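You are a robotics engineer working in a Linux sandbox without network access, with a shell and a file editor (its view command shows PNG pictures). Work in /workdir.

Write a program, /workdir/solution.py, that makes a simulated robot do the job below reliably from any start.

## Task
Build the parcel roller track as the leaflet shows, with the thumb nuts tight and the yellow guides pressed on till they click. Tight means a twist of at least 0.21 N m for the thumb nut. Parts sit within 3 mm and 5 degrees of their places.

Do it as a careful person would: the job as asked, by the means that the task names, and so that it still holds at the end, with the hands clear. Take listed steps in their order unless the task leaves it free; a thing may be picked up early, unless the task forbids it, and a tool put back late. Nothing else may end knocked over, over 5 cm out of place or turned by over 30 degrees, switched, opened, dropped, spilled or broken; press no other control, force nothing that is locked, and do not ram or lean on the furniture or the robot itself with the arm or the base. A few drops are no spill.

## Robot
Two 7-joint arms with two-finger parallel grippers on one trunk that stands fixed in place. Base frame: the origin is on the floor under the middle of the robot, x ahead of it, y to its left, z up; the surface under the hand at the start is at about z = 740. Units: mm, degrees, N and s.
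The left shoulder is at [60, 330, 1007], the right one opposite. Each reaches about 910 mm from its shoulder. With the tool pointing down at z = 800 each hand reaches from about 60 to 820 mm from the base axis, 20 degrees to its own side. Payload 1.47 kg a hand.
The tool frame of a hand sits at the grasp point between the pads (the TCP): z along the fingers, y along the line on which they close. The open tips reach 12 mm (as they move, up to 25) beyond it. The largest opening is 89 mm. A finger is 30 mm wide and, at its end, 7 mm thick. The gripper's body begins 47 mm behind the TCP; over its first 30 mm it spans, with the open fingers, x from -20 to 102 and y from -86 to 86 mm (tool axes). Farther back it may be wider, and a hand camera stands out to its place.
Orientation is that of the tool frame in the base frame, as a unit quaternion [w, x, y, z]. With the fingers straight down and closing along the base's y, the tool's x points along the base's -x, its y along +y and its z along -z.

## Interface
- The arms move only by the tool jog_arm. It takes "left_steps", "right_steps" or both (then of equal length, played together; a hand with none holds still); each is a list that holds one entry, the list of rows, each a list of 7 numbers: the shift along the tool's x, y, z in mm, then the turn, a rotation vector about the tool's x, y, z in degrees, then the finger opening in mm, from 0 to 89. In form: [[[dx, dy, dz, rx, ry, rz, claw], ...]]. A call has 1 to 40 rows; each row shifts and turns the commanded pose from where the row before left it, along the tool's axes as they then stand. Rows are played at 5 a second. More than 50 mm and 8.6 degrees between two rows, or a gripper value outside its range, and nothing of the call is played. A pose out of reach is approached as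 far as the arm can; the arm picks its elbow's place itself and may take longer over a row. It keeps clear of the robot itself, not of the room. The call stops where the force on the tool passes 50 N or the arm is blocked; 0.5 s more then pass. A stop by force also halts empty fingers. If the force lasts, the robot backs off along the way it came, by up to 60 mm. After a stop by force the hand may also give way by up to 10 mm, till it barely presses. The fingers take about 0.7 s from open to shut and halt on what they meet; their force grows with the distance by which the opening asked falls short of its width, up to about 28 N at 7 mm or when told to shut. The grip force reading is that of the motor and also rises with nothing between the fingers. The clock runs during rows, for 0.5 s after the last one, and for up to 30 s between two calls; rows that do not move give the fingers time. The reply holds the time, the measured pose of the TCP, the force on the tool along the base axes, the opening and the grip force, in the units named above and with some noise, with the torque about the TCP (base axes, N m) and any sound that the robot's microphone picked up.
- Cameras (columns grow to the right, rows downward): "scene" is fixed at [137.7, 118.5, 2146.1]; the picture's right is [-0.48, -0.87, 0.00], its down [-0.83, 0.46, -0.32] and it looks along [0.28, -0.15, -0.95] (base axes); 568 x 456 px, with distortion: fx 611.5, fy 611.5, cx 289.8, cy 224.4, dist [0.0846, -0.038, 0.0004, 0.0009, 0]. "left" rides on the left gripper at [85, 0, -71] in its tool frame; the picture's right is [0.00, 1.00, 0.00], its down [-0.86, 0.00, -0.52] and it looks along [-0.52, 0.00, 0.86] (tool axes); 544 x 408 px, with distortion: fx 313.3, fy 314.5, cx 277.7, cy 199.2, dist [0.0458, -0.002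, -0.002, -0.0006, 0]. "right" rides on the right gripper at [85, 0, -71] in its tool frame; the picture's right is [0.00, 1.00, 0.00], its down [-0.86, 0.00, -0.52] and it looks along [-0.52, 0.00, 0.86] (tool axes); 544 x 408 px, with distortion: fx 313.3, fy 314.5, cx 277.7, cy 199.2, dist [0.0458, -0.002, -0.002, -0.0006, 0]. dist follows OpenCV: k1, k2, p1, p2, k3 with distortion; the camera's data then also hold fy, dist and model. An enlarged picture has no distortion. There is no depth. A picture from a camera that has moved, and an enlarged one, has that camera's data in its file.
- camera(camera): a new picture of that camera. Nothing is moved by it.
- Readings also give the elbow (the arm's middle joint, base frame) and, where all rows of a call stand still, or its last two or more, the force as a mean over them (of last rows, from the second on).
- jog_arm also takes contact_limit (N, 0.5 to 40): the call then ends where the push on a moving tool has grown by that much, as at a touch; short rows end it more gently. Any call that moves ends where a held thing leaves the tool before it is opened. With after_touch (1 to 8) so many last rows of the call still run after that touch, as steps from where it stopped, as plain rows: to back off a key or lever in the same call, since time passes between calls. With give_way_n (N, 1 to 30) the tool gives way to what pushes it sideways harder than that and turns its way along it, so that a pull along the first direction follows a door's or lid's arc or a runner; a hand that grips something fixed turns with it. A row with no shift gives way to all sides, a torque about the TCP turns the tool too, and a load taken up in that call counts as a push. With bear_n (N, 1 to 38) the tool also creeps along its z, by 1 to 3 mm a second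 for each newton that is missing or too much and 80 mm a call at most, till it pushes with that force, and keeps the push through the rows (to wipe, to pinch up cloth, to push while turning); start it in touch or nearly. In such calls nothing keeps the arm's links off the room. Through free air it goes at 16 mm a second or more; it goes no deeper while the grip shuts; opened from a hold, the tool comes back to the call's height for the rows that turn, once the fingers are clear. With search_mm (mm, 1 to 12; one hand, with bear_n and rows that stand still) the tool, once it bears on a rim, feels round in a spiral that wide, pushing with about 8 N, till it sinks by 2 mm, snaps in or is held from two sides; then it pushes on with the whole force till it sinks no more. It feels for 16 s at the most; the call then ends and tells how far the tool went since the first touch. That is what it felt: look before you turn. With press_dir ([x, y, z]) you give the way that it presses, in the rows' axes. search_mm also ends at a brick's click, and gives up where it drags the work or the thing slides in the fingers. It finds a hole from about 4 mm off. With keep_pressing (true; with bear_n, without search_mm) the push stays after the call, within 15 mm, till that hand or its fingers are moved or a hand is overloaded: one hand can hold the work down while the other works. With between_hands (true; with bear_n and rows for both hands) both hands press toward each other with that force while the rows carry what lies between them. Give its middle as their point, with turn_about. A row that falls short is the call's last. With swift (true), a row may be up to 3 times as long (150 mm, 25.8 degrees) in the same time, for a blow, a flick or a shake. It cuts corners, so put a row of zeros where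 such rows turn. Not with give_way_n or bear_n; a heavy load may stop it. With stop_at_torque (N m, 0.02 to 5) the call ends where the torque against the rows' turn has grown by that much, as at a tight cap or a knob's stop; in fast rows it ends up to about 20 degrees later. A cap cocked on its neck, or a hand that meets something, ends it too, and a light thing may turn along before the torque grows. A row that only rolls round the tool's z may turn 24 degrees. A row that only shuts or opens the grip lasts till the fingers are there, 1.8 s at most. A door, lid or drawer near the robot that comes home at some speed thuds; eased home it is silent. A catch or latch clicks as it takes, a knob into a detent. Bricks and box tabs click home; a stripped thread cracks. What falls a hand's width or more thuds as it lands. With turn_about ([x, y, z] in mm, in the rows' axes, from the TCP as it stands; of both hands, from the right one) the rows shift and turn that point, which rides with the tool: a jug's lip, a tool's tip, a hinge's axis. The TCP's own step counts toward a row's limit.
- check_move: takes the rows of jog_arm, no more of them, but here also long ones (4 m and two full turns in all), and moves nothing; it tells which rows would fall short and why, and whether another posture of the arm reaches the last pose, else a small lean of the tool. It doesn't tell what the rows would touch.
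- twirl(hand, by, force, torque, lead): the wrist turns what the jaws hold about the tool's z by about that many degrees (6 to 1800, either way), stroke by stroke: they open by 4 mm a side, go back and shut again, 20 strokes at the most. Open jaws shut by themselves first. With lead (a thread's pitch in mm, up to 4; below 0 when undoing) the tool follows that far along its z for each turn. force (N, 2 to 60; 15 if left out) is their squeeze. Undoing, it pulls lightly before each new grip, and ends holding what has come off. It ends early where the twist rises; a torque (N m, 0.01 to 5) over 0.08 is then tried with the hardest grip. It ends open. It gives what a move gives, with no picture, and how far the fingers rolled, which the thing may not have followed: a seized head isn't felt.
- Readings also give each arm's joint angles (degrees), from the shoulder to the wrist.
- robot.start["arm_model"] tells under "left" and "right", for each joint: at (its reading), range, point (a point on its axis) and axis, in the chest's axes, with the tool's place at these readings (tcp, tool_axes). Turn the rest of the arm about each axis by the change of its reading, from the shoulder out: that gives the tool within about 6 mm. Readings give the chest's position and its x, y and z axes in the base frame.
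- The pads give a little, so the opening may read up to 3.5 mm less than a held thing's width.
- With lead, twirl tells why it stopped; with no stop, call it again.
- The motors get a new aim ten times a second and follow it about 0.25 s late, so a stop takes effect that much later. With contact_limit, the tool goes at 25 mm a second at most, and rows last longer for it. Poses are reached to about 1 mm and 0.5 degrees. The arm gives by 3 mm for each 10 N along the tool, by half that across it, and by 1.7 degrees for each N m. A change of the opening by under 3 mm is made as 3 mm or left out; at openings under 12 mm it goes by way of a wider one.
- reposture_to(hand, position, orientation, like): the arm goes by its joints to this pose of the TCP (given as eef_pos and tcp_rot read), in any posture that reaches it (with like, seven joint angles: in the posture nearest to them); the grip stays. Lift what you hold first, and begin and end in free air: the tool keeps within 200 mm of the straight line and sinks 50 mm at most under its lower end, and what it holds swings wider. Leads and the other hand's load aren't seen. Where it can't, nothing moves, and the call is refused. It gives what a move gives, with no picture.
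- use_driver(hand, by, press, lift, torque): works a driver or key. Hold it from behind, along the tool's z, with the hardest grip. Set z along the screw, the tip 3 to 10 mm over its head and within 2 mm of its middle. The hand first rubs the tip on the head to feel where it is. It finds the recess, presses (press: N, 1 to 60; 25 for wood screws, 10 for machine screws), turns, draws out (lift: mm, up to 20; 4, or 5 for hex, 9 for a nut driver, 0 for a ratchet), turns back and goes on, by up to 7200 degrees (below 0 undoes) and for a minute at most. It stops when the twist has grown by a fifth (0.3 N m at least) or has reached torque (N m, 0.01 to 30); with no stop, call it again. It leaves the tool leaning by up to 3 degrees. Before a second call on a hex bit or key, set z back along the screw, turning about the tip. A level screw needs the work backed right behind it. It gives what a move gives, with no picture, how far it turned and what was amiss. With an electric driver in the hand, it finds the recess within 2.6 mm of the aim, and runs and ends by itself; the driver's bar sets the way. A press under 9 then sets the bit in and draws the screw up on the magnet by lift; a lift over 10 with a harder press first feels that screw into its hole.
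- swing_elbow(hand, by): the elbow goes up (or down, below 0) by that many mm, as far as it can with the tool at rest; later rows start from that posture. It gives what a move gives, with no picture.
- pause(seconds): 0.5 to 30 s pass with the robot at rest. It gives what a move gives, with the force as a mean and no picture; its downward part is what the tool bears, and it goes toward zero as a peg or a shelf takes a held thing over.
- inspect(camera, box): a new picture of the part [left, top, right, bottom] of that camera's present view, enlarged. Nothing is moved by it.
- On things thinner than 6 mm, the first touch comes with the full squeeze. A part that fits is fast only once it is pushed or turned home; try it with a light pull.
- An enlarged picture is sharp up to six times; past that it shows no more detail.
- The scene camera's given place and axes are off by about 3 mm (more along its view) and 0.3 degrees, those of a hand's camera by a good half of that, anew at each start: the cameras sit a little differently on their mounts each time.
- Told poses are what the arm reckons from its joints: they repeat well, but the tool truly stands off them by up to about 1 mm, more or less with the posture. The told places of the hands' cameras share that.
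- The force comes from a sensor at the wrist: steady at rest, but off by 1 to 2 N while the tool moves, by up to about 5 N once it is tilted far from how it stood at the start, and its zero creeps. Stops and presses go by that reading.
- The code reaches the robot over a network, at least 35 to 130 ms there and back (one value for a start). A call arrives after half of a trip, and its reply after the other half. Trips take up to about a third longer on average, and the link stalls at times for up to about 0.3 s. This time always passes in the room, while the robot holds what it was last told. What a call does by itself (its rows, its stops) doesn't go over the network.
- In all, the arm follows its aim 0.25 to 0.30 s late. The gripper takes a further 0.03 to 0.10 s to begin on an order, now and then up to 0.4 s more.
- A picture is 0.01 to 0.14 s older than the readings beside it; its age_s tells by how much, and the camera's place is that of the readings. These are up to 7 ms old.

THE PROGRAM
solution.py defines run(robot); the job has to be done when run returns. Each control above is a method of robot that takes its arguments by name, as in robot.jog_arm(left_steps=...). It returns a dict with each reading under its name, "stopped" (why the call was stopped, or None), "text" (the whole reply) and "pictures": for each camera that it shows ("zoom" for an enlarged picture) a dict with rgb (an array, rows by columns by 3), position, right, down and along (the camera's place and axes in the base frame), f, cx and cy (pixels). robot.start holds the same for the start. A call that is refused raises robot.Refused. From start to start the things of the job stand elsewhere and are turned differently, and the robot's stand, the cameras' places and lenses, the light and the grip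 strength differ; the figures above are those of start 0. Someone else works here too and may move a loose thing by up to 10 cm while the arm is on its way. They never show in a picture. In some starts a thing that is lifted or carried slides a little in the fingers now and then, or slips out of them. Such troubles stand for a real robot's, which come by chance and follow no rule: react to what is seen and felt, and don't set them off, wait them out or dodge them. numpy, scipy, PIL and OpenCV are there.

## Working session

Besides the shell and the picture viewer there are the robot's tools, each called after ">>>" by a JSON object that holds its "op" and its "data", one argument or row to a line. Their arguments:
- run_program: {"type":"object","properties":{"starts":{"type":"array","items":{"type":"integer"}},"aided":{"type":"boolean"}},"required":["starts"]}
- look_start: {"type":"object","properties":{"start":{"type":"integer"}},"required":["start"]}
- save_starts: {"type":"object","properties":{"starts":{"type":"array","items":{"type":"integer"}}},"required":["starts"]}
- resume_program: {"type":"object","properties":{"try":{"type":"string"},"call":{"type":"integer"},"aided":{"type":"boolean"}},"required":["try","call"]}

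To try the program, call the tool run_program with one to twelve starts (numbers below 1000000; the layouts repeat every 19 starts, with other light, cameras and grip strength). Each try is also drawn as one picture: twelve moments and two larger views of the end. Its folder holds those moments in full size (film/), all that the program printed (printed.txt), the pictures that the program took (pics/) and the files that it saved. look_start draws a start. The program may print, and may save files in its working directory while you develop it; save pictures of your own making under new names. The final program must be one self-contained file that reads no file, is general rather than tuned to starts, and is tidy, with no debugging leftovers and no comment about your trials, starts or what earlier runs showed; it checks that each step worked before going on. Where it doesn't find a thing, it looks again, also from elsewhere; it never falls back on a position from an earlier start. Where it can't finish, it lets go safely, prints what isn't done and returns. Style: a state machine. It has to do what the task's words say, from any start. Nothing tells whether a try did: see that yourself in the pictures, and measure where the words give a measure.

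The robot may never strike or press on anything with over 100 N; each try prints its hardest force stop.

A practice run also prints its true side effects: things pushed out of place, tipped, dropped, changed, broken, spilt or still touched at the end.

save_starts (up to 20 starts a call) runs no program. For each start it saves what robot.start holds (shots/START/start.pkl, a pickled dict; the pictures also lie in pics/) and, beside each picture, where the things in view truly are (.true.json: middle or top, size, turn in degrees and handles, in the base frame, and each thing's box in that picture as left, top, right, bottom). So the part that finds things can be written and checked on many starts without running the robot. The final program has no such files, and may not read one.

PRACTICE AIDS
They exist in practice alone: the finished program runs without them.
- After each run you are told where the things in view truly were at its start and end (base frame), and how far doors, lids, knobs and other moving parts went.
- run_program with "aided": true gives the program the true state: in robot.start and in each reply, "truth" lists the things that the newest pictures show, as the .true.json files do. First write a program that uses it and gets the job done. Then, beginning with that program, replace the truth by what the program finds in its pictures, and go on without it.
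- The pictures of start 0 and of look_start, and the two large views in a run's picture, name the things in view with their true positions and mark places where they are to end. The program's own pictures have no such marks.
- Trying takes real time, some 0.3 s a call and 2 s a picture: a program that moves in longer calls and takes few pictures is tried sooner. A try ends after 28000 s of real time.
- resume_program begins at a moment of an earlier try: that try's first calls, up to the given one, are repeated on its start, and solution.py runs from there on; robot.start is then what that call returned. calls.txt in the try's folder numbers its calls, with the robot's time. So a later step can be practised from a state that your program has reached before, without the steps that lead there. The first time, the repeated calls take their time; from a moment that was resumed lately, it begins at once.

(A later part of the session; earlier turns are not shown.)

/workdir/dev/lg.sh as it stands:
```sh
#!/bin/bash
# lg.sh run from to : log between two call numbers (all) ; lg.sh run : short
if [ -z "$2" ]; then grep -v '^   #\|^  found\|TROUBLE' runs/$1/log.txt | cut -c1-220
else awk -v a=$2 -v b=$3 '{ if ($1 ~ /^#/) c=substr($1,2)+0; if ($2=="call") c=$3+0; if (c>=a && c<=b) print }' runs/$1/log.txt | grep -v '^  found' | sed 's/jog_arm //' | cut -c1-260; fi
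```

>>> {"op": "run_program", "data": {
  "starts": [200,201,202,203,204,205,206,207,208,209]
}}

```text
start 200: the program ran to its end; ended at 1389 s after 837 calls; force stops 0; side effects: none; picture: runs/038_start200/film.png
truly, at the start (base frame, mm): notched rail middle [635.0, -305.0, 766.0], turned 0.0 degrees; notched rail middle [635.0, -365.0, 766.0], turned 0.0 degrees; steel roller middle [723.0, 170.0, 761.0], turned -90.0 degrees; steel roller middle [547.0, 170.0, 761.0], turned -90.0 degrees; steel roller middle [723.0, 228.0, 761.0], turned -90.0 degrees; steel roller middle [547.0, 228.0, 761.0], turned -90.0 degrees; steel roller middle [723.0, 286.0, 761.0], turned -90.0 degrees; steel roller middle [547.0, 286.0, 761.0], turned -90.0 degrees; steel roller middle [723.0, 344.0, 761.0], turned -90.0 degrees; end stop middle [520.0, -210.0, 780.0], turned -90.0 degrees; side guide middle [635.0, -425.0, 759.0], turned 0.0 degrees; side guide middle [635.0, -477.0, 759.0], turned 0.0 degrees; thumb nut middle [803.0, -9.0, 767.0], turned 69.0 degrees; thumb nut middle [486.0, 45.0, 767.0], turned 1.0 degrees; thumb nut middle [478.0, -71.0, 767.0], turned 66.0 degrees; thumb nut middle [461.0, -173.0, 767.0], turned -22.0 degrees
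truly, at the end (base frame, mm): notched rail middle [750.0, -69.0, 773.0], turned 90.0 degrees; notched rail middle [618.0, -70.0, 773.0], turned 90.0 degrees; steel roller middle [684.0, -184.0, 778.0], turned -90.0 degrees; steel roller middle [684.0, -146.0, 778.0], turned -90.0 degrees; steel roller middle [683.0, -108.0, 778.0], turned -90.0 degrees; steel roller middle [684.0, -70.0, 778.0], turned -90.0 degrees; steel roller middle [683.0, -32.0, 778.0], turned -90.0 degrees; steel roller middle [684.0, 6.0, 778.0], turned -90.0 degrees; steel roller middle [684.0, 44.0, 778.0], turned -90.0 degrees; end stop middle [684.0, -222.0, 787.0], turned -90.0 degrees; side guide middle [750.0, -69.0, 796.0], turned -90.0 degrees; side guide middle [618.0, -70.0, 796.0], turned 90.0 degrees; thumb nut middle [750.0, 82.0, 778.0], turned 25.0 degrees; thumb nut middle [618.0, 82.0, 778.0], turned -38.0 degrees; thumb nut middle [750.0, -222.0, 778.0], turned -7.0 degrees; thumb nut middle [618.0, -222.0, 778.0], turned -67.0 degrees
Trouble in PLACE: the right arm stopped: stopped in row 9 (right hand): the held thing left the tool; the commanded pose is now the measured one
Trouble in PLACE: the left arm stopped: stopped in row 6 (left hand): the held thing left the tool; the commanded pose is now the measured one
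t=1389 calls=837 pics=232 cpu=113 troubles=2 done=xxxxxxxxxxxxxxxx []

start 201: the program ran to its end; ended at 1336 s after 754 calls; force stops 0; side effects: none; picture: runs/038_start201/film.png
truly, at the start (base frame, mm): notched rail middle [635.0, -305.0, 766.0], turned 0.0 degrees; notched rail middle [635.0, -365.0, 766.0], turned 0.0 degrees; steel roller middle [723.0, 170.0, 761.0], turned -90.0 degrees; steel roller middle [547.0, 170.0, 761.0], turned -90.0 degrees; steel roller middle [723.0, 228.0, 761.0], turned -90.0 degrees; steel roller middle [547.0, 228.0, 761.0], turned -90.0 degrees; steel roller middle [723.0, 286.0, 761.0], turned -90.0 degrees; steel roller middle [547.0, 286.0, 761.0], turned -90.0 degrees; steel roller middle [723.0, 344.0, 761.0], turned -90.0 degrees; end stop middle [520.0, -210.0, 780.0], turned -90.0 degrees; side guide middle [709.0, -456.0, 759.0], turned -170.0 degrees; side guide middle [705.0, -560.0, 750.0], turned 171.0 degrees; thumb nut middle [546.0, 341.0, 767.0], turned 36.0 degrees; thumb nut middle [520.0, 2.0, 767.0], turned 90.0 degrees; thumb nut middle [494.0, 50.0, 767.0], turned -17.0 degrees; thumb nut middle [569.0, -252.0, 767.0], turned -100.0 degrees
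truly, at the end (base frame, mm): notched rail middle [750.0, -69.0, 773.0], turned 90.0 degrees; notched rail middle [619.0, -69.0, 773.0], turned 90.0 degrees; steel roller middle [684.0, -183.0, 778.0], turned -90.0 degrees; steel roller middle [684.0, -145.0, 778.0], turned -90.0 degrees; steel roller middle [684.0, -107.0, 778.0], turned -90.0 degrees; steel roller middle [684.0, -69.0, 778.0], turned -90.0 degrees; steel roller middle [685.0, -31.0, 778.0], turned -90.0 degrees; steel roller middle [685.0, 7.0, 778.0], turned -90.0 degrees; steel roller middle [686.0, 45.0, 778.0], turned -90.0 degrees; end stop middle [684.0, -221.0, 787.0], turned -90.0 degrees; side guide middle [750.0, -69.0, 796.0], turned -90.0 degrees; side guide middle [619.0, -69.0, 796.0], turned 90.0 degrees; thumb nut middle [751.0, 82.0, 778.0], turned -46.0 degrees; thumb nut middle [618.0, -221.0, 778.0], turned 52.0 degrees; thumb nut middle [619.0, 83.0, 778.0], turned -40.0 degrees; thumb nut middle [750.0, -222.0, 778.0], turned -157.0 degrees
Trouble in TIGHTEN: the left arm stopped: stopped in row 4 (left hand): the held thing left the tool; the commanded pose is now the measured one
t=1336 calls=754 pics=152 cpu=89 troubles=1 done=xxxxxxxxxxxxxxxx []

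start 202: the program ran to its end; ended at 1238 s after 682 calls; force stops 0; side effects: none; picture: runs/038_start202/film.png
truly, at the start (base frame, mm): notched rail middle [585.0, -255.0, 766.0], turned 0.0 degrees; notched rail middle [585.0, -315.0, 766.0], turned 0.0 degrees; steel roller middle [673.0, 220.0, 761.0], turned -90.0 degrees; steel roller middle [497.0, 220.0, 761.0], turned -90.0 degrees; steel roller middle [673.0, 278.0, 761.0], turned -90.0 degrees; steel roller middle [497.0, 278.0, 761.0], turned -90.0 degrees; steel roller middle [673.0, 336.0, 761.0], turned -90.0 degrees; steel roller middle [497.0, 336.0, 761.0], turned -90.0 degrees; steel roller middle [673.0, 394.0, 761.0], turned -90.0 degrees; end stop middle [470.0, -160.0, 780.0], turned -90.0 degrees; side guide middle [585.0, -375.0, 759.0], turned 0.0 degrees; side guide middle [664.0, -441.0, 759.0], turned -3.0 degrees; thumb nut middle [421.0, 41.0, 767.0], turned -2.0 degrees; thumb nut middle [437.0, -90.0, 767.0], turned 37.0 degrees; thumb nut middle [415.0, -31.0, 767.0], turned 30.0 degrees; thumb nut middle [408.0, -180.0, 767.0], turned 154.0 degrees
truly, at the end (base frame, mm): notched rail middle [700.0, -20.0, 773.0], turned 90.0 degrees; notched rail middle [568.0, -20.0, 773.0], turned 90.0 degrees; steel roller middle [635.0, -134.0, 778.0], turned -90.0 degrees; steel roller middle [635.0, -96.0, 778.0], turned -90.0 degrees; steel roller middle [634.0, -58.0, 778.0], turned -90.0 degrees; steel roller middle [633.0, -20.0, 778.0], turned -90.0 degrees; steel roller middle [633.0, 18.0, 778.0], turned -90.0 degrees; steel roller middle [632.0, 56.0, 778.0], turned -90.0 degrees; steel roller middle [633.0, 94.0, 778.0], turned -90.0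 degrees; end stop middle [634.0, -172.0, 787.0], turned -90.0 degrees; side guide middle [568.0, -20.0, 796.0], turned 90.0 degrees; side guide middle [700.0, -20.0, 796.0], turned -90.0 degrees; thumb nut middle [700.0, 132.0, 778.0], turned -37.0 degrees; thumb nut middle [700.0, -172.0, 778.0], turned -6.0 degrees; thumb nut middle [568.0, 132.0, 778.0], turned -8.0 degrees; thumb nut middle [568.0, -172.0, 778.0], turned 113.0 degrees
t=1238 calls=682 pics=126 cpu=80 troubles=0 done=xxxxxxxxxxxxxxxx []

start 203: the program ran to its end; ended at 1387 s after 810 calls; force stops 0; side effects: none; picture: runs/038_start203/film.png
truly, at the start (base frame, mm): notched rail middle [635.0, -255.0, 766.0], turned 0.0 degrees; notched rail middle [635.0, -315.0, 766.0], turned 0.0 degrees; steel roller middle [723.0, 220.0, 761.0], turned -90.0 degrees; steel roller middle [547.0, 220.0, 761.0], turned -90.0 degrees; steel roller middle [723.0, 278.0, 761.0], turned -90.0 degrees; steel roller middle [547.0, 278.0, 761.0], turned -90.0 degrees; steel roller middle [723.0, 336.0, 761.0], turned -90.0 degrees; steel roller middle [547.0, 336.0, 761.0], turned -90.0 degrees; steel roller middle [723.0, 394.0, 761.0], turned -90.0 degrees; end stop middle [520.0, -160.0, 780.0], turned -90.0 degrees; side guide middle [635.0, -375.0, 759.0], turned 0.0 degrees; side guide middle [617.0, -458.0, 759.0], turned 165.0 degrees; thumb nut middle [465.0, 7.0, 767.0], turned 117.0 degrees; thumb nut middle [542.0, 62.0, 767.0], turned 62.0 degrees; thumb nut middle [471.0, -48.0, 767.0], turned 49.0 degrees; thumb nut middle [473.0, 139.0, 767.0], turned 99.0 degrees
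truly, at the end (base frame, mm): notched rail middle [749.0, -20.0, 773.0], turned 90.0 degrees; notched rail middle [618.0, -20.0, 773.0], turned 90.0 degrees; steel roller middle [683.0, -133.0, 778.0], turned -90.0 degrees; steel roller middle [684.0, -96.0, 778.0], turned -90.0 degrees; steel roller middle [684.0, -58.0, 778.0], turned -90.0 degrees; steel roller middle [683.0, -20.0, 778.0], turned -90.0 degrees; steel roller middle [683.0, 18.0, 778.0], turned -90.0 degrees; steel roller middle [683.0, 56.0, 778.0], turned -90.0 degrees; steel roller middle [684.0, 94.0, 778.0], turned -90.0 degrees; end stop middle [684.0, -171.0, 787.0], turned -90.0 degrees; side guide middle [749.0, -20.0, 796.0], turned -90.0 degrees; side guide middle [618.0, -20.0, 796.0], turned -90.0 degrees; thumb nut middle [618.0, -172.0, 778.0], turned 83.0 degrees; thumb nut middle [750.0, 132.0, 778.0], turned 21.0 degrees; thumb nut middle [750.0, -172.0, 778.0], turned 23.0 degrees; thumb nut middle [618.0, 132.0, 778.0], turned 53.0 degrees
Trouble in TIGHTEN: the left arm stopped: stopped in row 4 (left hand): the held thing left the tool; the commanded pose is now the measured one
Trouble in PLACE: the left arm stopped: stopped in row 5 (left hand): the held thing left the tool; the commanded pose is now the measured one
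Trouble in GRIP: the right arm stopped: stopped in row 4 (right hand): the held thing left the tool; the commanded pose is now the measured one
t=1387 calls=810 pics=195 cpu=99 troubles=3 done=xxxxxxxxxxxxxxxx []

start 204: the program ran to its end; ended at 1311 s after 734 calls; force stops 0; side effects: none; picture: runs/038_start204/film.png
truly, at the start (base frame, mm): notched rail middle [585.0, -305.0, 766.0], turned 0.0 degrees; notched rail middle [585.0, -365.0, 766.0], turned 0.0 degrees; steel roller middle [673.0, 170.0, 761.0], turned -90.0 degrees; steel roller middle [497.0, 170.0, 761.0], turned -90.0 degrees; steel roller middle [673.0, 228.0, 761.0], turned -90.0 degrees; steel roller middle [497.0, 228.0, 761.0], turned -90.0 degrees; steel roller middle [673.0, 286.0, 761.0], turned -90.0 degrees; steel roller middle [497.0, 286.0, 761.0], turned -90.0 degrees; steel roller middle [673.0, 344.0, 761.0], turned -90.0 degrees; end stop middle [470.0, -210.0, 780.0], turned -90.0 degrees; side guide middle [585.0, -425.0, 759.0], turned 0.0 degrees; side guide middle [499.0, -527.0, 759.0], turned 150.0 degrees; thumb nut middle [419.0, -81.0, 767.0], turned 133.0 degrees; thumb nut middle [506.0, -87.0, 767.0], turned -96.0 degrees; thumb nut middle [408.0, -14.0, 767.0], turned -45.0 degrees; thumb nut middle [518.0, -34.0, 767.0], turned 16.0 degrees
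truly, at the end (base frame, mm): notched rail middle [700.0, -69.0, 773.0], turned 90.0 degrees; notched rail middle [569.0, -70.0, 773.0], turned 90.0 degrees; steel roller middle [634.0, -184.0, 778.0], turned -89.0 degrees; steel roller middle [635.0, -146.0, 778.0], turned -89.0 degrees; steel roller middle [635.0, -108.0, 778.0], turned -89.0 degrees; steel roller middle [634.0, -70.0, 778.0], turned -89.0 degrees; steel roller middle [634.0, -32.0, 778.0], turned -89.0 degrees; steel roller middle [634.0, 6.0, 778.0], turned -89.0 degrees; steel roller middle [634.0, 44.0, 778.0], turned -90.0 degrees; end stop middle [635.0, -221.0, 787.0], turned -90.0 degrees; side guide middle [700.0, -69.0, 796.0], turned -90.0 degrees; side guide middle [569.0, -70.0, 796.0], turned -90.0 degrees; thumb nut middle [568.0, -222.0, 778.0], turned 89.0 degrees; thumb nut middle [700.0, -222.0, 778.0], turned -135.0 degrees; thumb nut middle [568.0, 82.0, 778.0], turned -68.0 degrees; thumb nut middle [700.0, 82.0, 778.0], turned -8.0 degrees
t=1311 calls=734 pics=132 cpu=86 troubles=0 done=xxxxxxxxxxxxxxxx []

start 205: the program ran to its end; ended at 1203 s after 670 calls; force stops 0; side effects: none; picture: runs/038_start205/film.png
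truly, at the start (base frame, mm): notched rail middle [635.0, -405.0, 766.0], turned 0.0 degrees; notched rail middle [635.0, -465.0, 766.0], turned 0.0 degrees; steel roller middle [723.0, 70.0, 761.0], turned -90.0 degrees; steel roller middle [547.0, 70.0, 761.0], turned -90.0 degrees; steel roller middle [723.0, 128.0, 761.0], turned -90.0 degrees; steel roller middle [547.0, 128.0, 761.0], turned -90.0 degrees; steel roller middle [723.0, 186.0, 761.0], turned -90.0 degrees; steel roller middle [547.0, 186.0, 761.0], turned -90.0 degrees; steel roller middle [723.0, 244.0, 761.0], turned -90.0 degrees; end stop middle [520.0, -310.0, 780.0], turned -90.0 degrees; side guide middle [635.0, -525.0, 759.0], turned 0.0 degrees; side guide middle [657.0, -635.0, 758.0], turned -143.0 degrees; thumb nut middle [468.0, -180.0, 767.0], turned -173.0 degrees; thumb nut middle [559.0, -36.0, 767.0], turned 115.0 degrees; thumb nut middle [553.0, -182.0, 767.0], turned -9.0 degrees; thumb nut middle [486.0, 13.0, 767.0], turned -135.0 degrees
truly, at the end (base frame, mm): notched rail middle [750.0, -170.0, 773.0], turned 90.0 degrees; notched rail middle [618.0, -171.0, 773.0], turned 90.0 degrees; steel roller middle [684.0, -284.0, 778.0], turned -89.0 degrees; steel roller middle [684.0, -247.0, 778.0], turned -89.0 degrees; steel roller middle [685.0, -209.0, 778.0], turned -89.0 degrees; steel roller middle [685.0, -171.0, 778.0], turned -89.0 degrees; steel roller middle [685.0, -133.0, 778.0], turned -89.0 degrees; steel roller middle [684.0, -95.0, 778.0], turned -89.0 degrees; steel roller middle [684.0, -56.0, 778.0], turned -90.0 degrees; end stop middle [684.0, -322.0, 787.0], turned -90.0 degrees; side guide middle [750.0, -170.0, 796.0], turned -90.0 degrees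; side guide middle [618.0, -171.0, 796.0], turned -90.0 degrees; thumb nut middle [618.0, -322.0, 778.0], turned 142.0 degrees; thumb nut middle [750.0, -18.0, 778.0], turned 57.0 degrees; thumb nut middle [750.0, -322.0, 778.0], turned -67.0 degrees; thumb nut middle [618.0, -18.0, 778.0], turned 172.0 degrees
t=1203 calls=670 pics=108 cpu=77 troubles=0 done=xxxxxxxxxxxxxxxx []

start 206: the program ran to its end; ended at 1386 s after 823 calls; force stops 0; side effects: none; picture: runs/038_start206/film.png
truly, at the start (base frame, mm): notched rail middle [583.0, -566.0, 766.0], turned 179.0 degrees; notched rail middle [638.0, -416.0, 766.0], turned -176.0 degrees; steel roller middle [673.0, 120.0, 761.0], turned -90.0 degrees; steel roller middle [497.0, 120.0, 761.0], turned -90.0 degrees; steel roller middle [673.0, 178.0, 761.0], turned -90.0 degrees; steel roller middle [497.0, 178.0, 761.0], turned -90.0 degrees; steel roller middle [673.0, 236.0, 761.0], turned -90.0 degrees; steel roller middle [497.0, 236.0, 761.0], turned -90.0 degrees; steel roller middle [673.0, 294.0, 761.0], turned -90.0 degrees; end stop middle [470.0, -260.0, 780.0], turned -90.0 degrees; side guide middle [585.0, -475.0, 759.0], turned 0.0 degrees; side guide middle [585.0, -527.0, 759.0], turned 0.0 degrees; thumb nut middle [411.0, 60.0, 767.0], turned -132.0 degrees; thumb nut middle [480.0, -328.0, 767.0], turned -159.0 degrees; thumb nut middle [407.0, -156.0, 767.0], turned -136.0 degrees; thumb nut middle [414.0, -58.0, 767.0], turned -61.0 degrees
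truly, at the end (base frame, mm): notched rail middle [569.0, -120.0, 773.0], turned -90.0 degrees; notched rail middle [700.0, -120.0, 773.0], turned -90.0 degrees; steel roller middle [633.0, -235.0, 778.0], turned -90.0 degrees; steel roller middle [635.0, -196.0, 778.0], turned -90.0 degrees; steel roller middle [635.0, -159.0, 778.0], turned -90.0 degrees; steel roller middle [635.0, -121.0, 778.0], turned -90.0 degrees; steel roller middle [634.0, -82.0, 778.0], turned -90.0 degrees; steel roller middle [635.0, -45.0, 778.0], turned -90.0 degrees; steel roller middle [635.0, -6.0, 778.0], turned -90.0 degrees; end stop middle [633.0, -272.0, 787.0], turned -90.0 degrees; side guide middle [700.0, -120.0, 796.0], turned -90.0 degrees; side guide middle [569.0, -120.0, 796.0], turned 90.0 degrees; thumb nut middle [701.0, 32.0, 778.0], turned -158.0 degrees; thumb nut middle [699.0, -272.0, 778.0], turned 143.0 degrees; thumb nut middle [567.0, -271.0, 778.0], turned 171.0 degrees; thumb nut middle [569.0, 33.0, 778.0], turned -108.0 degrees
Trouble in GRIP: the fingers shut to 0.0 mm on the thumb nut
Trouble in PLACE: the right arm stopped: stopped in row 6 (right hand): the held thing left the tool; the commanded pose is now the measured one
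t=1386 calls=823 pics=213 cpu=108 troubles=2 done=xxxxxxxxxxxxxxxx []

start 207: the program ran to its end; ended at 1285 s after 686 calls; force stops 0; side effects: none; picture: runs/038_start207/film.png
truly, at the start (base frame, mm): notched rail middle [635.0, -355.0, 766.0], turned 0.0 degrees; notched rail middle [635.0, -415.0, 766.0], turned 0.0 degrees; steel roller middle [723.0, 120.0, 761.0], turned -90.0 degrees; steel roller middle [547.0, 120.0, 761.0], turned -90.0 degrees; steel roller middle [723.0, 178.0, 761.0], turned -90.0 degrees; steel roller middle [547.0, 178.0, 761.0], turned -90.0 degrees; steel roller middle [723.0, 236.0, 761.0], turned -90.0 degrees; steel roller middle [547.0, 236.0, 761.0], turned -90.0 degrees; steel roller middle [723.0, 294.0, 761.0], turned -90.0 degrees; end stop middle [520.0, -260.0, 780.0], turned -90.0 degrees; side guide middle [635.0, -475.0, 759.0], turned 0.0 degrees; side guide middle [617.0, -557.0, 759.0], turned 3.0 degrees; thumb nut middle [544.0, -178.0, 767.0], turned 177.0 degrees; thumb nut middle [535.0, -91.0, 767.0], turned 39.0 degrees; thumb nut middle [470.0, -199.0, 767.0], turned 71.0 degrees; thumb nut middle [461.0, -86.0, 767.0], turned 16.0 degrees
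truly, at the end (base frame, mm): notched rail middle [750.0, -120.0, 773.0], turned 90.0 degrees; notched rail middle [618.0, -119.0, 773.0], turned 90.0 degrees; steel roller middle [683.0, -234.0, 778.0], turned -90.0 degrees; steel roller middle [683.0, -196.0, 778.0], turned -90.0 degrees; steel roller middle [683.0, -158.0, 778.0], turned -90.0 degrees; steel roller middle [683.0, -120.0, 778.0], turned -90.0 degrees; steel roller middle [685.0, -82.0, 778.0], turned -90.0 degrees; steel roller middle [684.0, -44.0, 778.0], turned -90.0 degrees; steel roller middle [685.0, -6.0, 778.0], turned -90.0 degrees; end stop middle [683.0, -272.0, 787.0], turned -90.0 degrees; side guide middle [750.0, -120.0, 796.0], turned -90.0 degrees; side guide middle [618.0, -119.0, 796.0], turned 90.0 degrees; thumb nut middle [749.0, -272.0, 778.0], turned 142.0 degrees; thumb nut middle [751.0, 32.0, 778.0], turned 85.0 degrees; thumb nut middle [617.0, -272.0, 778.0], turned 24.0 degrees; thumb nut middle [619.0, 32.0, 778.0], turned -10.0 degrees
t=1285 calls=686 pics=110 cpu=86 troubles=0 done=xxxxxxxxxxxxxxxx []

start 208: the program ran to its end; ended at 1223 s after 657 calls; force stops 0; side effects: none; picture: runs/038_start208/film.png
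truly, at the start (base frame, mm): notched rail middle [635.0, -305.0, 766.0], turned 0.0 degrees; notched rail middle [635.0, -365.0, 766.0], turned 0.0 degrees; steel roller middle [723.0, 170.0, 761.0], turned -90.0 degrees; steel roller middle [547.0, 170.0, 761.0], turned -90.0 degrees; steel roller middle [723.0, 228.0, 761.0], turned -90.0 degrees; steel roller middle [547.0, 228.0, 761.0], turned -90.0 degrees; steel roller middle [723.0, 286.0, 761.0], turned -90.0 degrees; steel roller middle [547.0, 286.0, 761.0], turned -90.0 degrees; steel roller middle [723.0, 344.0, 761.0], turned -90.0 degrees; end stop middle [520.0, -210.0, 780.0], turned -90.0 degrees; side guide middle [635.0, -425.0, 759.0], turned 0.0 degrees; side guide middle [648.0, -509.0, 759.0], turned 170.0 degrees; thumb nut middle [552.0, -74.0, 767.0], turned -133.0 degrees; thumb nut middle [478.0, -252.0, 767.0], turned -94.0 degrees; thumb nut middle [446.0, -203.0, 758.0], turned 70.0 degrees; thumb nut middle [500.0, 22.0, 767.0], turned -86.0 degrees
truly, at the end (base frame, mm): notched rail middle [749.0, -70.0, 773.0], turned 90.0 degrees; notched rail middle [618.0, -70.0, 773.0], turned 90.0 degrees; steel roller middle [683.0, -184.0, 778.0], turned -90.0 degrees; steel roller middle [683.0, -146.0, 778.0], turned -90.0 degrees; steel roller middle [684.0, -109.0, 778.0], turned -90.0 degrees; steel roller middle [684.0, -71.0, 778.0], turned -90.0 degrees; steel roller middle [683.0, -33.0, 778.0], turned -90.0 degrees; steel roller middle [683.0, 6.0, 778.0], turned -90.0 degrees; steel roller middle [684.0, 43.0, 778.0], turned -90.0 degrees; end stop middle [684.0, -222.0, 787.0], turned -90.0 degrees; side guide middle [749.0, -70.0, 796.0], turned -90.0 degrees;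 side guide middle [618.0, -70.0, 796.0], turned -90.0 degrees; thumb nut middle [750.0, 82.0, 778.0], turned -156.0 degrees; thumb nut middle [749.0, -222.0, 778.0], turned -128.0 degrees; thumb nut middle [617.0, -222.0, 778.0], turned 22.0 degrees; thumb nut middle [618.0, 82.0, 778.0], turned -127.0 degrees
t=1223 calls=657 pics=106 cpu=77 troubles=0 done=xxxxxxxxxxxxxxxx []

start 209: the program ran to its end; ended at 1238 s after 674 calls; force stops 0; side effects: none; picture: runs/038_start209/film.png
truly, at the start (base frame, mm): notched rail middle [585.0, -355.0, 766.0], turned 0.0 degrees; notched rail middle [585.0, -415.0, 766.0], turned 0.0 degrees; steel roller middle [673.0, 120.0, 761.0], turned -90.0 degrees; steel roller middle [497.0, 120.0, 761.0], turned -90.0 degrees; steel roller middle [673.0, 178.0, 761.0], turned -90.0 degrees; steel roller middle [497.0, 178.0, 761.0], turned -90.0 degrees; steel roller middle [673.0, 236.0, 761.0], turned -90.0 degrees; steel roller middle [497.0, 236.0, 761.0], turned -90.0 degrees; steel roller middle [673.0, 294.0, 761.0], turned -90.0 degrees; end stop middle [470.0, -260.0, 780.0], turned -90.0 degrees; side guide middle [585.0, -475.0, 759.0], turned 0.0 degrees; side guide middle [532.0, -561.0, 759.0], turned -154.0 degrees; thumb nut middle [513.0, -78.0, 767.0], turned 110.0 degrees; thumb nut middle [407.0, -180.0, 767.0], turned 92.0 degrees; thumb nut middle [411.0, 3.0, 767.0], turned -49.0 degrees; thumb nut middle [494.0, -211.0, 767.0], turned -84.0 degrees
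truly, at the end (base frame, mm): notched rail middle [701.0, -119.0, 773.0], turned 90.0 degrees; notched rail middle [569.0, -120.0, 773.0], turned 90.0 degrees; steel roller middle [634.0, -233.0, 778.0], turned -89.0 degrees; steel roller middle [634.0, -195.0, 778.0], turned -89.0 degrees; steel roller middle [635.0, -158.0, 778.0], turned -89.0 degrees; steel roller middle [635.0, -119.0, 778.0], turned -89.0 degrees; steel roller middle [634.0, -81.0, 778.0], turned -89.0 degrees; steel roller middle [634.0, -43.0, 778.0], turned -89.0 degrees; steel roller middle [635.0, -5.0, 778.0], turned -90.0 degrees; end stop middle [635.0, -271.0, 787.0], turned -90.0 degrees; side guide middle [701.0, -119.0, 796.0], turned -90.0 degrees; side guide middle [569.0, -120.0, 796.0], turned -90.0 degrees; thumb nut middle [700.0, 33.0, 778.0], turned 83.0 degrees; thumb nut middle [569.0, -272.0, 778.0], turned 53.0 degrees; thumb nut middle [568.0, 32.0, 778.0], turned -68.0 degrees; thumb nut middle [701.0, -271.0, 778.0], turned -126.0 degrees
t=1238 calls=674 pics=107 cpu=79 troubles=0 done=xxxxxxxxxxxxxxxx []
```

```bash
cd /workdir; cat dev/tq.py; python dev/tq.py $(cd runs; ls -d 038_*) | cut -c1-220; python dev/sum.py 038_start201 038_start203 038_start206 038_start200| grep -n '!!\|start' | cut -c1-260
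```

```text
import sys,re
for run in sys.argv[1:]:
    lines=open(f'/workdir/runs/{run}/log.txt').read().split('\n')
    cur=None; res=[]
    for l in lines:
        if l.startswith('TIGHTEN'): cur=[]; head=l
        elif cur is not None and l.startswith('   #'): cur.append(l)
        elif cur is not None and not l.startswith(' '):
            turns=[c for c in cur if 'stop_at_torque' in c]
            hits=[i+1 for i,c in enumerate(turns) if 'grew' in c]
            last=re.search(r'T=\[.*?, .*?, (.*?)\]',cur[-2]) if len(cur)>1 else None
            res.append(f"{hits}/{len(turns)} T{last and last[1]}")
            cur=None
    print(run,' | '.join(res), 'CRACK' if any('crack' in l for l in lines) else '')
038_start200 [31, 32]/32 T0.5 | [32, 33]/33 T0.51 | [31, 32]/32 T0.31 | [32, 33]/33 T0.5 
038_start201 [31, 32]/32 T0.34 | [32, 33]/33 T0.34 | [31, 32]/32 T-0.04 | [1, 2]/2 T0.56 | [32, 33]/33 T0.44 
038_start202 [32, 33]/33 T0.52 | [32, 33]/33 T0.33 | [32, 33]/33 T0.36 | [32, 33]/33 T0.38 
038_start203 [31, 32]/32 T0.42 | [32, 33]/33 T0.4 | [31, 32]/32 T0.05 | [1, 2]/2 T0.47 | [32, 33]/33 T0.37 
038_start204 [32, 33]/33 T0.57 | [32, 33]/33 T0.33 | [32, 33]/33 T0.28 | [32, 33]/33 T0.41 
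038_start205 [32, 33]/33 T0.41 | [32, 33]/33 T0.33 | [30, 31]/31 T0.28 | [32, 33]/33 T0.54 
038_start206 [32, 33]/33 T0.26 | [32, 33]/33 T0.44 | [31, 32]/32 T0.33 | [32, 33]/33 T0.35 
038_start207 [32, 33]/33 T0.55 | [32, 33]/33 T0.51 | [30, 31]/31 T0.48 | [32, 33]/33 T0.36 
038_start208 [32, 33]/33 T0.36 | [32, 33]/33 T0.39 | [31, 32]/32 T0.51 | [32, 33]/33 T0.29 
038_start209 [32, 33]/33 T0.26 | [32, 33]/33 T0.37 | [31, 32]/32 T0.4 | [32, 33]/33 T0.47 
1:038_start201
7:  5 b nut #264 t497 c.65 l(-3,-10) c.63 H.70(.0,-.1,.2) T.62 T.56 L.72[0.3 7.2 0.1] TIGH#282 !!TIGHTEN: the left arm stopped: stopped in row 4 (l RECO#350 CHEC#353 T.64 SURV#356 T.53 L.73[0.6 0.1 0.1] TIGH#409
20:038_start203
26:  5 b nut #265 t503 c.72 l(-3,-10) c.73 H.69(-.0,.3,.1) T.63 T.59 L.72[0.2 7.3 0.1] TIGH#283 !!TIGHTEN: the left arm stopped: stopped in row 4 (l RECO#351 CHEC#354 T.64 SURV#357 T.60 L.69[0.2 0.2 0. ] TIGH#410
33: 12 oller #583 t1058 c.50 l(-0,0) c.48 !!PLACE: the left arm stopped: stopped in row 5 (lef RECO#592 CHEC#595 T.64 SURV#598
37: 15 guide #698 t1226 c.76 r(75,0) c.73 !!GRIP: the right arm stopped: stopped in row 4 (rig RECO#706 CHEC#709 T.59 SURV#712
40:038_start206
44:  3 b nut #118 t166 c.74 r(-0,0) c.74 !!GRIP: the fingers shut to 0.0 mm on the thumb nut RECO#126 CHEC#129 T.70 SURV#132
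50:  8 oller #550 t976 c.53 r(0,0) c.53 !!PLACE: the right arm stopped: stopped in row 6 (ri RECO#559 CHEC#562 T.72 SURV#565
60:038_start200
64:  3 b nut #142 t183 c.70 r(-3,-10) c.64 !!PLACE: the right arm stopped: stopped in row 9 (ri RECO#151 CHEC#154 T.68 SURV#157
75: 13 oller #650 t1130 c.41 l(0,0) c.39 !!PLACE: the left arm stopped: stopped in row 6 (lef RECO#659 CHEC#662 T.59 SURV#665
```

```bash
cd /workdir; dev/lg.sh 038_start201 342 353 | cut -c1-250; dev/lg.sh 038_start203 344 352| cut -c1-250;  dev/lg.sh 038_start206 118 127| cut -c1-250; dev/lg.sh 038_start203 698 707| cut -c1-250
```

```text
   #342 t=659.4 l n=4 {'stop_at_torque': 0.3} p=[748.4, 83.8, 805.9] F=[-0.9, 0.8, 0.8] T=[0.23, 0.25, -0.03] w=32.0  
   #343 t=662.1 l n=6  p=[748.7, 83.2, 806.1] F=[-3.3, 1.4, 0.8] T=[-0.01, 0.06, 0.02] w=31.6  
   #344 t=663.6 l n=4 {'stop_at_torque': 0.3} p=[748.1, 83.4, 805.9] F=[3.1, 0.1, 0.3] T=[0.24, 0.56, 0.03] w=31.6  
   #345 t=667.5 l n=6  p=[749.2, 82.8, 806.3] F=[-0.4, -0.4, 0.1] T=[0.01, 0.07, -0.01] w=31.6  
   #346 t=668.6 l n=4 {'stop_at_torque': 0.3} p=[748.7, 83.0, 806.6] F=[0.0, -0.2, 0.3] T=[0.07, -0.06, -0.08] w=31.2 stopped in row 3 (left hand): the torque grew by the amount asked; the commanded pose is now the measured one 
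   #347 t=671.2 l n=6  p=[749.4, 82.3, 806.4] F=[-0.8, -0.4, 2.1] T=[-0.01, -0.01, -0.02] w=31.6  
   #348 t=672.2 l n=4 {'stop_at_torque': 0.3} p=[749.0, 82.9, 806.3] F=[-0.9, 1.4, 1.3] T=[0.08, 0.04, -0.12] w=31.6 stopped in row 3 (left hand): the torque grew by the amount asked; the commanded pose is now the measured one 
   #349 t=675.0 l n=6  p=[749.2, 83.1, 806.0] F=[-0.8, 1.6, 0.2] T=[0.1, -0.03, -0.04] w=30.8  
   #350 t=676.8 l n=4  p=[747.6, 80.6, 806.4] F=[-1.1, 0.7, -0.2] T=[-0.02, 0.11, 0.75] w=32.8 stopped in row 4 (left hand): the held thing left the tool; the commanded pose is now the measured one 
PRINT Trouble in TIGHTEN: the left arm stopped: stopped in row 4 (left hand): the held thing left the tool; the commanded pose is now the measured one
!! TROUBLE in TIGHTEN
RECOVER call 350 t=677 cpu=43 slot 5 thumb nut
   #351 t=677.8 l n=2  p=[747.6, 80.6, 806.3] F=[0.0, -0.3, 0.1] T=[0.05, 0.01, 0.01] w=38.8  
   #352 t=682.5 l n=20  p=[512.3, 170.7, 959.3] F=[0.4, 0.0, 0.3] T=[-0.02, 0.05, 0.01] w=88.4  
   #353 t=684.4 reposture_to l n=0  p=[259.8, 520.2, 1000.2] F=[0.2, -0.2, 0.1] T=[0.02, 0.03, 0.0] w=88.4  
CHECK_BED call 353 t=684 cpu=43 slot 5 thumb nut
   #344 t=663.6 l n=6  p=[748.0, 132.0, 806.1] F=[-3.4, -0.2, 2.0] T=[0.0, -0.11, 0.02] w=31.2  
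   #345 t=665.0 l n=4 {'stop_at_torque': 0.3} p=[747.3, 132.3, 806.2] F=[-0.7, -1.1, 0.9] T=[0.16, 0.42, -0.02] w=31.2  
   #346 t=668.2 l n=6  p=[748.3, 132.0, 805.9] F=[-3.4, 0.3, 1.2] T=[0.01, -0.04, 0.0] w=31.6  
   #347 t=669.3 l n=4 {'stop_at_torque': 0.3} p=[747.7, 133.0, 806.3] F=[-1.3, 0.5, 1.3] T=[0.07, -0.1, -0.07] w=30.8 stopped in row 3 (left hand): the torque grew by the amount asked; the commanded pose is now the measured one 
   #348 t=673.0 l n=6  p=[748.1, 132.2, 805.6] F=[2.9, -0.3, 0.7] T=[0.01, -0.05, -0.01] w=32.0  
   #349 t=673.9 l n=4 {'stop_at_torque': 0.3} p=[747.5, 133.4, 805.6] F=[-1.7, 1.9, 1.2] T=[0.09, -0.17, -0.08] w=32.0 stopped in row 2 (left hand): the torque grew by the amount asked; the commanded pose is now the measured one 
   #350 t=676.4 l n=6  p=[747.9, 132.4, 806.4] F=[-1.6, 1.9, 0.9] T=[0.03, -0.11, 0.05] w=30.4  
   #351 t=678.5 l n=4  p=[745.6, 130.1, 806.5] F=[-0.8, 0.6, 0.6] T=[-0.03, 0.01, 0.63] w=31.6 stopped in row 4 (left hand): the held thing left the tool; the commanded pose is now the measured one 
PRINT Trouble in TIGHTEN: the left arm stopped: stopped in row 4 (left hand): the held thing left the tool; the commanded pose is now the measured one
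!! TROUBLE in TIGHTEN
RECOVER call 351 t=678 cpu=43 slot 5 thumb nut
   #352 t=679.7 l n=2  p=[745.7, 129.1, 806.7] F=[-0.8, 0.0, 0.6] T=[0.02, -0.11, 0.0] w=38.4  
   #118 camera right
  track match 0.70/631 change [0.3, 0.24, -0.4, 0.0, -0.0, 0.03] bed [635.9, -120.8, 755.8, 0.0, -0.0, -89.8]
  laid rail match 0.66/229 off-home [0.2, 0.0, 0.2, 0.0, -0.0, 0.2] misfit [0.2 0.2 0.2]
  laid rail match 0.74/208 off-home [-0.0, 0.1, -0.1, -0.0, -0.1, -0.0] misfit [ 0.1 -0.1  0.1]
CHOOSE call 118 t=166 cpu=39 slot 2 rail
LOOK call 118 t=166 cpu=39 slot 3 thumb nut
  plan PLACE right cost 0.2 open 51 tool-in-part [0.0, -0.0, 29.9, 180.0, 0.0, 0.0] grip [480.2, -328.9, 797.4, 180.0, 0.0, -8.1] goal [702.3, -272.6, 785.3, -0.0, -0.0, 0.2] slack 294,68
   #119 t=169.7 r n=12  p=[468.5, -327.2, 850.8] F=[-0.1, 0.2, 0.0] T=[-0.04, -0.01, 0.0] w=88.9  
   #120 camera right
  closely thumb nut lie 0 match 0.74/53 [481.1, -328.2, 767.5, 0.0, -0.0, -68.1] from [481.1, -328.2, 767.5, 0.0, -0.0, -68.4]
APPROACH call 120 t=170 cpu=41 slot 3 thumb nut
  plan PLACE right cost 0.2 open 51 tool-in-part [-0.0, 0.0, 29.9, 180.0, 0.0, 0.0] grip [481.1, -328.2, 797.4, 180.0, -0.0, -8.1] goal [702.3, -272.6, 785.3, -0.0, -0.0, 0.2] slack 293,68
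   #121 t=172.8 r n=2  p=[480.9, -327.9, 849.7] F=[-0.3, 0.1, -0.1] T=[-0.02, -0.05, 0.0] w=50.7  
   #122 camera right
  closely thumb nut lie 0 match 0.74/109 [481.1, -328.3, 767.5, 0.0, -0.0, -68.2] from [481.0, -328.3, 767.5, 0.0, -0.0, -68.1]
GRIP call 122 t=173 cpu=41 slot 3 thumb nut
   #123 t=174.4 r n=3  p=[480.9, -327.8, 814.8] F=[-0.1, 0.2, 0.0] T=[-0.03, -0.01, -0.01] w=50.7  
   #124 t=176.0 r n=5 {'contact_limit': 4.0} p=[481.0, -327.7, 797.3] F=[0.1, 0.1, 0.1] T=[-0.01, 0.0, 0.0] w=50.7  
   #125 t=177.4 r n=2  p=[481.0, -327.7, 797.5] F=[0.1, 0.1, 0.1] T=[-0.01, 0.01, -0.01] w=0.0  
   #126 t=178.8 r n=2  p=[481.0, -327.7, 797.4] F=[0.0, 0.1, 0.0] T=[-0.02, 0.0, 0.0] w=51.2  
PRINT Trouble in GRIP: the fingers shut to 0.0 mm on the thumb nut
!! TROUBLE in GRIP
RECOVER call 126 t=179 cpu=41 slot 3 thumb nut
   #127 t=180.1 r n=2  p=[481.0, -327.7, 797.4] F=[0.0, 0.1, 0.0] T=[-0.02, -0.01, -0.01] w=57.2  
   #698 t=1226.0 r n=3  p=[755.0, -17.5, 859.1] F=[-0.6, -0.2, 1.2] T=[-0.01, 0.01, -0.01] w=0.0  
CHOOSE call 698 t=1226 cpu=86 slot 14 side guide
LOOK call 698 t=1226 cpu=86 slot 15 side guide
  plan PLACE right cost 4.5 open 34 tool-in-part [75.0, 0.0, 23.0, 180.0, 0.0, 0.0] grip [690.8, -476.6, 782.5, -180.0, -0.0, -14.7] goal [618.1, -20.2, 797.0, 0.0, -0.0, 89.7] slack 68,35
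   #699 t=1230.1 r n=16  p=[610.1, -442.0, 916.1] F=[-0.7, -0.1, 1.5] T=[0.05, -0.04, 0.03] w=88.8  
   #700 camera right
  closely side guide lie 0 match 0.76/62 [617.9, -458.3, 759.5, 0.0, -0.0, -14.8] from [617.9, -458.4, 759.5, 0.0, -0.0, -14.8]
APPROACH call 700 t=1230 cpu=87 slot 15 side guide
  plan PLACE right cost 4.5 open 34 tool-in-part [75.0, 0.0, 23.0, 180.0, 0.0, 0.0] grip [690.4, -477.5, 782.5, -180.0, -0.0, -14.8] goal [618.1, -20.2, 797.0, 0.0, -0.0, 89.7] slack 68,35
   #701 t=1233.5 r n=9  p=[690.8, -477.6, 834.9] F=[-0.8, -0.2, 1.2] T=[0.03, -0.1, 0.01] w=34.0  
   #702 camera right
  closely side guide lie 0 match 0.73/120 [618.0, -458.3, 759.5, 0.0, 0.0, -14.7] from [618.1, -458.3, 759.5, 0.0, -0.0, -14.6]
GRIP call 702 t=1234 cpu=87 slot 15 side guide
   #703 t=1235.0 r n=3  p=[690.9, -477.7, 799.3] F=[-0.9, -0.3, 1.3] T=[0.04, -0.11, 0.01] w=34.0  
   #704 t=1236.6 r n=5 {'contact_limit': 4.0} p=[691.1, -477.6, 782.5] F=[-1.2, 0.1, 1.3] T=[-0.02, -0.16, 0.02] w=34.0  
   #705 t=1238.0 r n=2  p=[690.9, -477.6, 782.3] F=[-0.9, 0.0, 1.8] T=[0.0, -0.15, 0.01] w=13.6  
   #706 t=1239.8 r n=4 {'contact_limit': np.float64(8.8)} p=[691.1, -477.5, 795.0] F=[-0.7, 0.0, 1.5] T=[0.01, -0.08, 0.0] w=0.0 stopped in row 4 (right hand): the held thing left the tool; the commanded pose is now the measured one 
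PRINT Trouble in GRIP: the right arm stopped: stopped in row 4 (right hand): the held thing left the tool; the commanded pose is now the measured one
!! TROUBLE in GRIP
RECOVER call 706 t=1240 cpu=87 slot 15 side guide
   #707 t=1241.0 r n=2  p=[691.0, -477.4, 794.9] F=[-0.5, -0.2, 1.8] T=[0.01, -0.08, 0.0] w=6.0  
```

View /workdir/runs/038_start203/film.png

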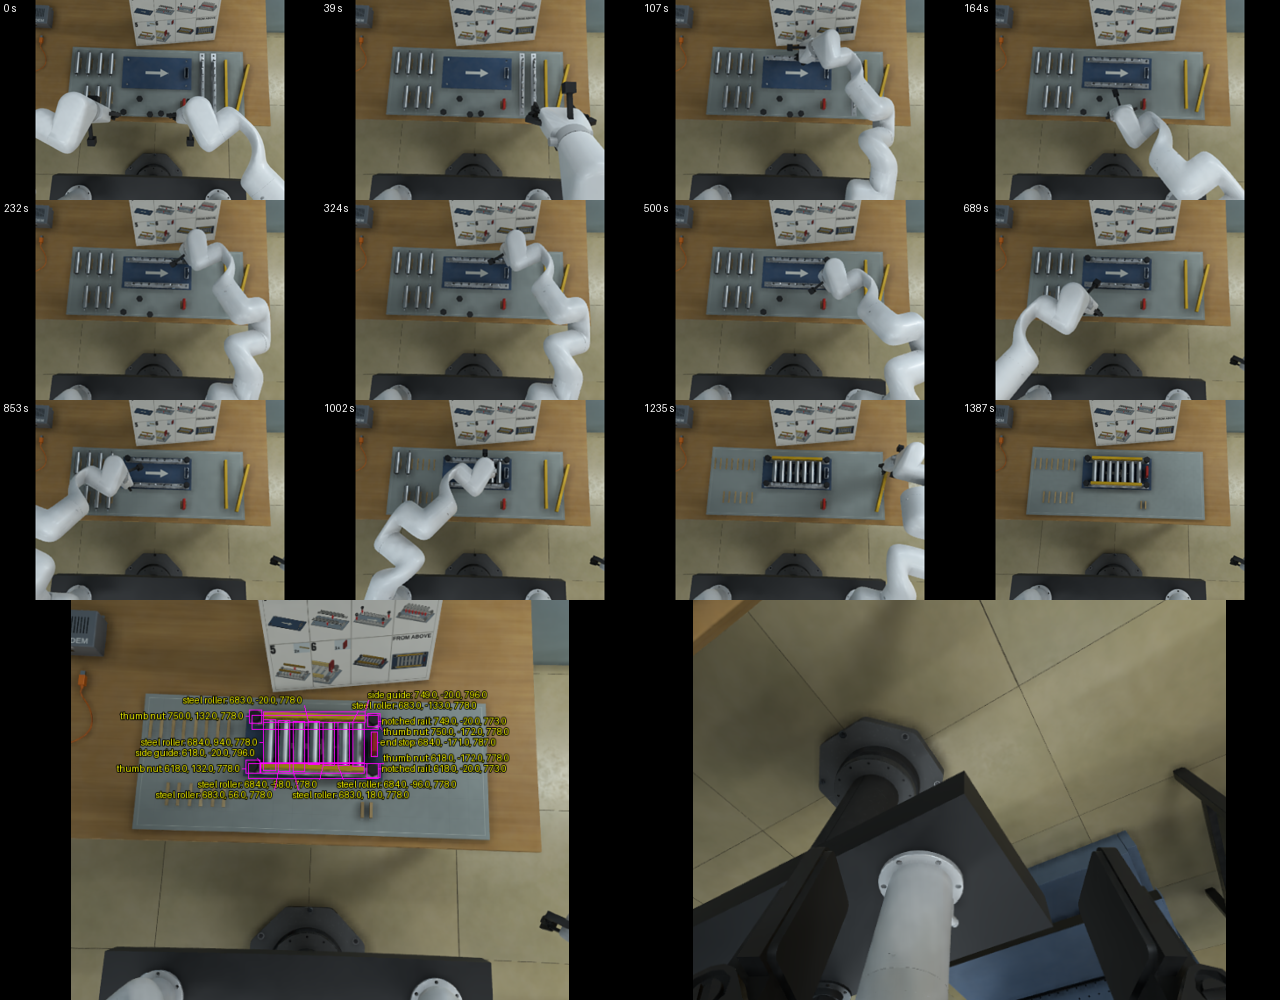

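```bash
cd /workdir; for r in 032 033 034 035 036; do echo == $r; grep -c . runs/${r}_start134/log.txt; grep -n "TIGHTEN" runs/${r}_start134/log.txt | head -3; done; awk '/^TIGHTEN/{c++} c==1' runs/035_start134/log.txt | grep '^   #' | sed -n '55,100p' | cut -c1-170; ls runs/038_start201/snap | head -40; grep -c . runs/038_start201/calls.txt; sed -n 340,350p runs/038_start201/calls.txt | cut -c1-150
```

```text
== 032
182
1:TIGHTEN call 112 t=0 cpu=0 slot 3 thumb nut
53:TIGHTEN call 149 t=312 cpu=3 slot 4 thumb nut
113:TIGHTEN call 194 t=473 cpu=7 slot 5 thumb nut
== 033
41
== 034
27
== 035
26
== 036
301
1:TIGHTEN call 112 t=0 cpu=1 slot 3 thumb nut
166:TIGHTEN call 229 t=363 cpu=6 slot 4 thumb nut
0000_CALIBRATE.pkl
0020_FIND_BED.pkl
0032_CHECK_BED.pkl
0035_SURVEY.pkl
0061_CHOOSE.pkl
0061_LOOK.pkl
0064_APPROACH.pkl
0066_GRIP.pkl
0070_PLACE.pkl
0075_CHECK.pkl
0077_CHOOSE.pkl
0077_LOOK.pkl
0079_APPROACH.pkl
0081_GRIP.pkl
0085_PLACE.pkl
0090_CHECK.pkl
0092_REVIEW.pkl
0094_CHOOSE.pkl
0094_LOOK.pkl
0096_APPROACH.pkl
0098_GRIP.pkl
0102_PLACE.pkl
0107_CHECK.pkl
0109_TIGHTEN.pkl
0178_CHOOSE.pkl
0178_LOOK.pkl
0180_APPROACH.pkl
0182_GRIP.pkl
0186_PLACE.pkl
0191_CHECK.pkl
0193_TIGHTEN.pkl
0264_CHOOSE.pkl
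0264_LOOK.pkl
0269_APPROACH.pkl
0271_GRIP.pkl
0275_PLACE.pkl
0280_CHECK.pkl
0282_TIGHTEN.pkl
0350_RECOVER.pkl
0353_CHECK_BED.pkl
754
340 654.7 s jog_arm
341 657.2 s jog_arm
342 659.4 s jog_arm
343 662.1 s jog_arm
344 663.6 s jog_arm
345 667.5 s jog_arm
346 668.6 s jog_arm
347 671.2 s jog_arm
348 672.2 s jog_arm
349 675.0 s jog_arm
350 676.8 s jog_arm
```

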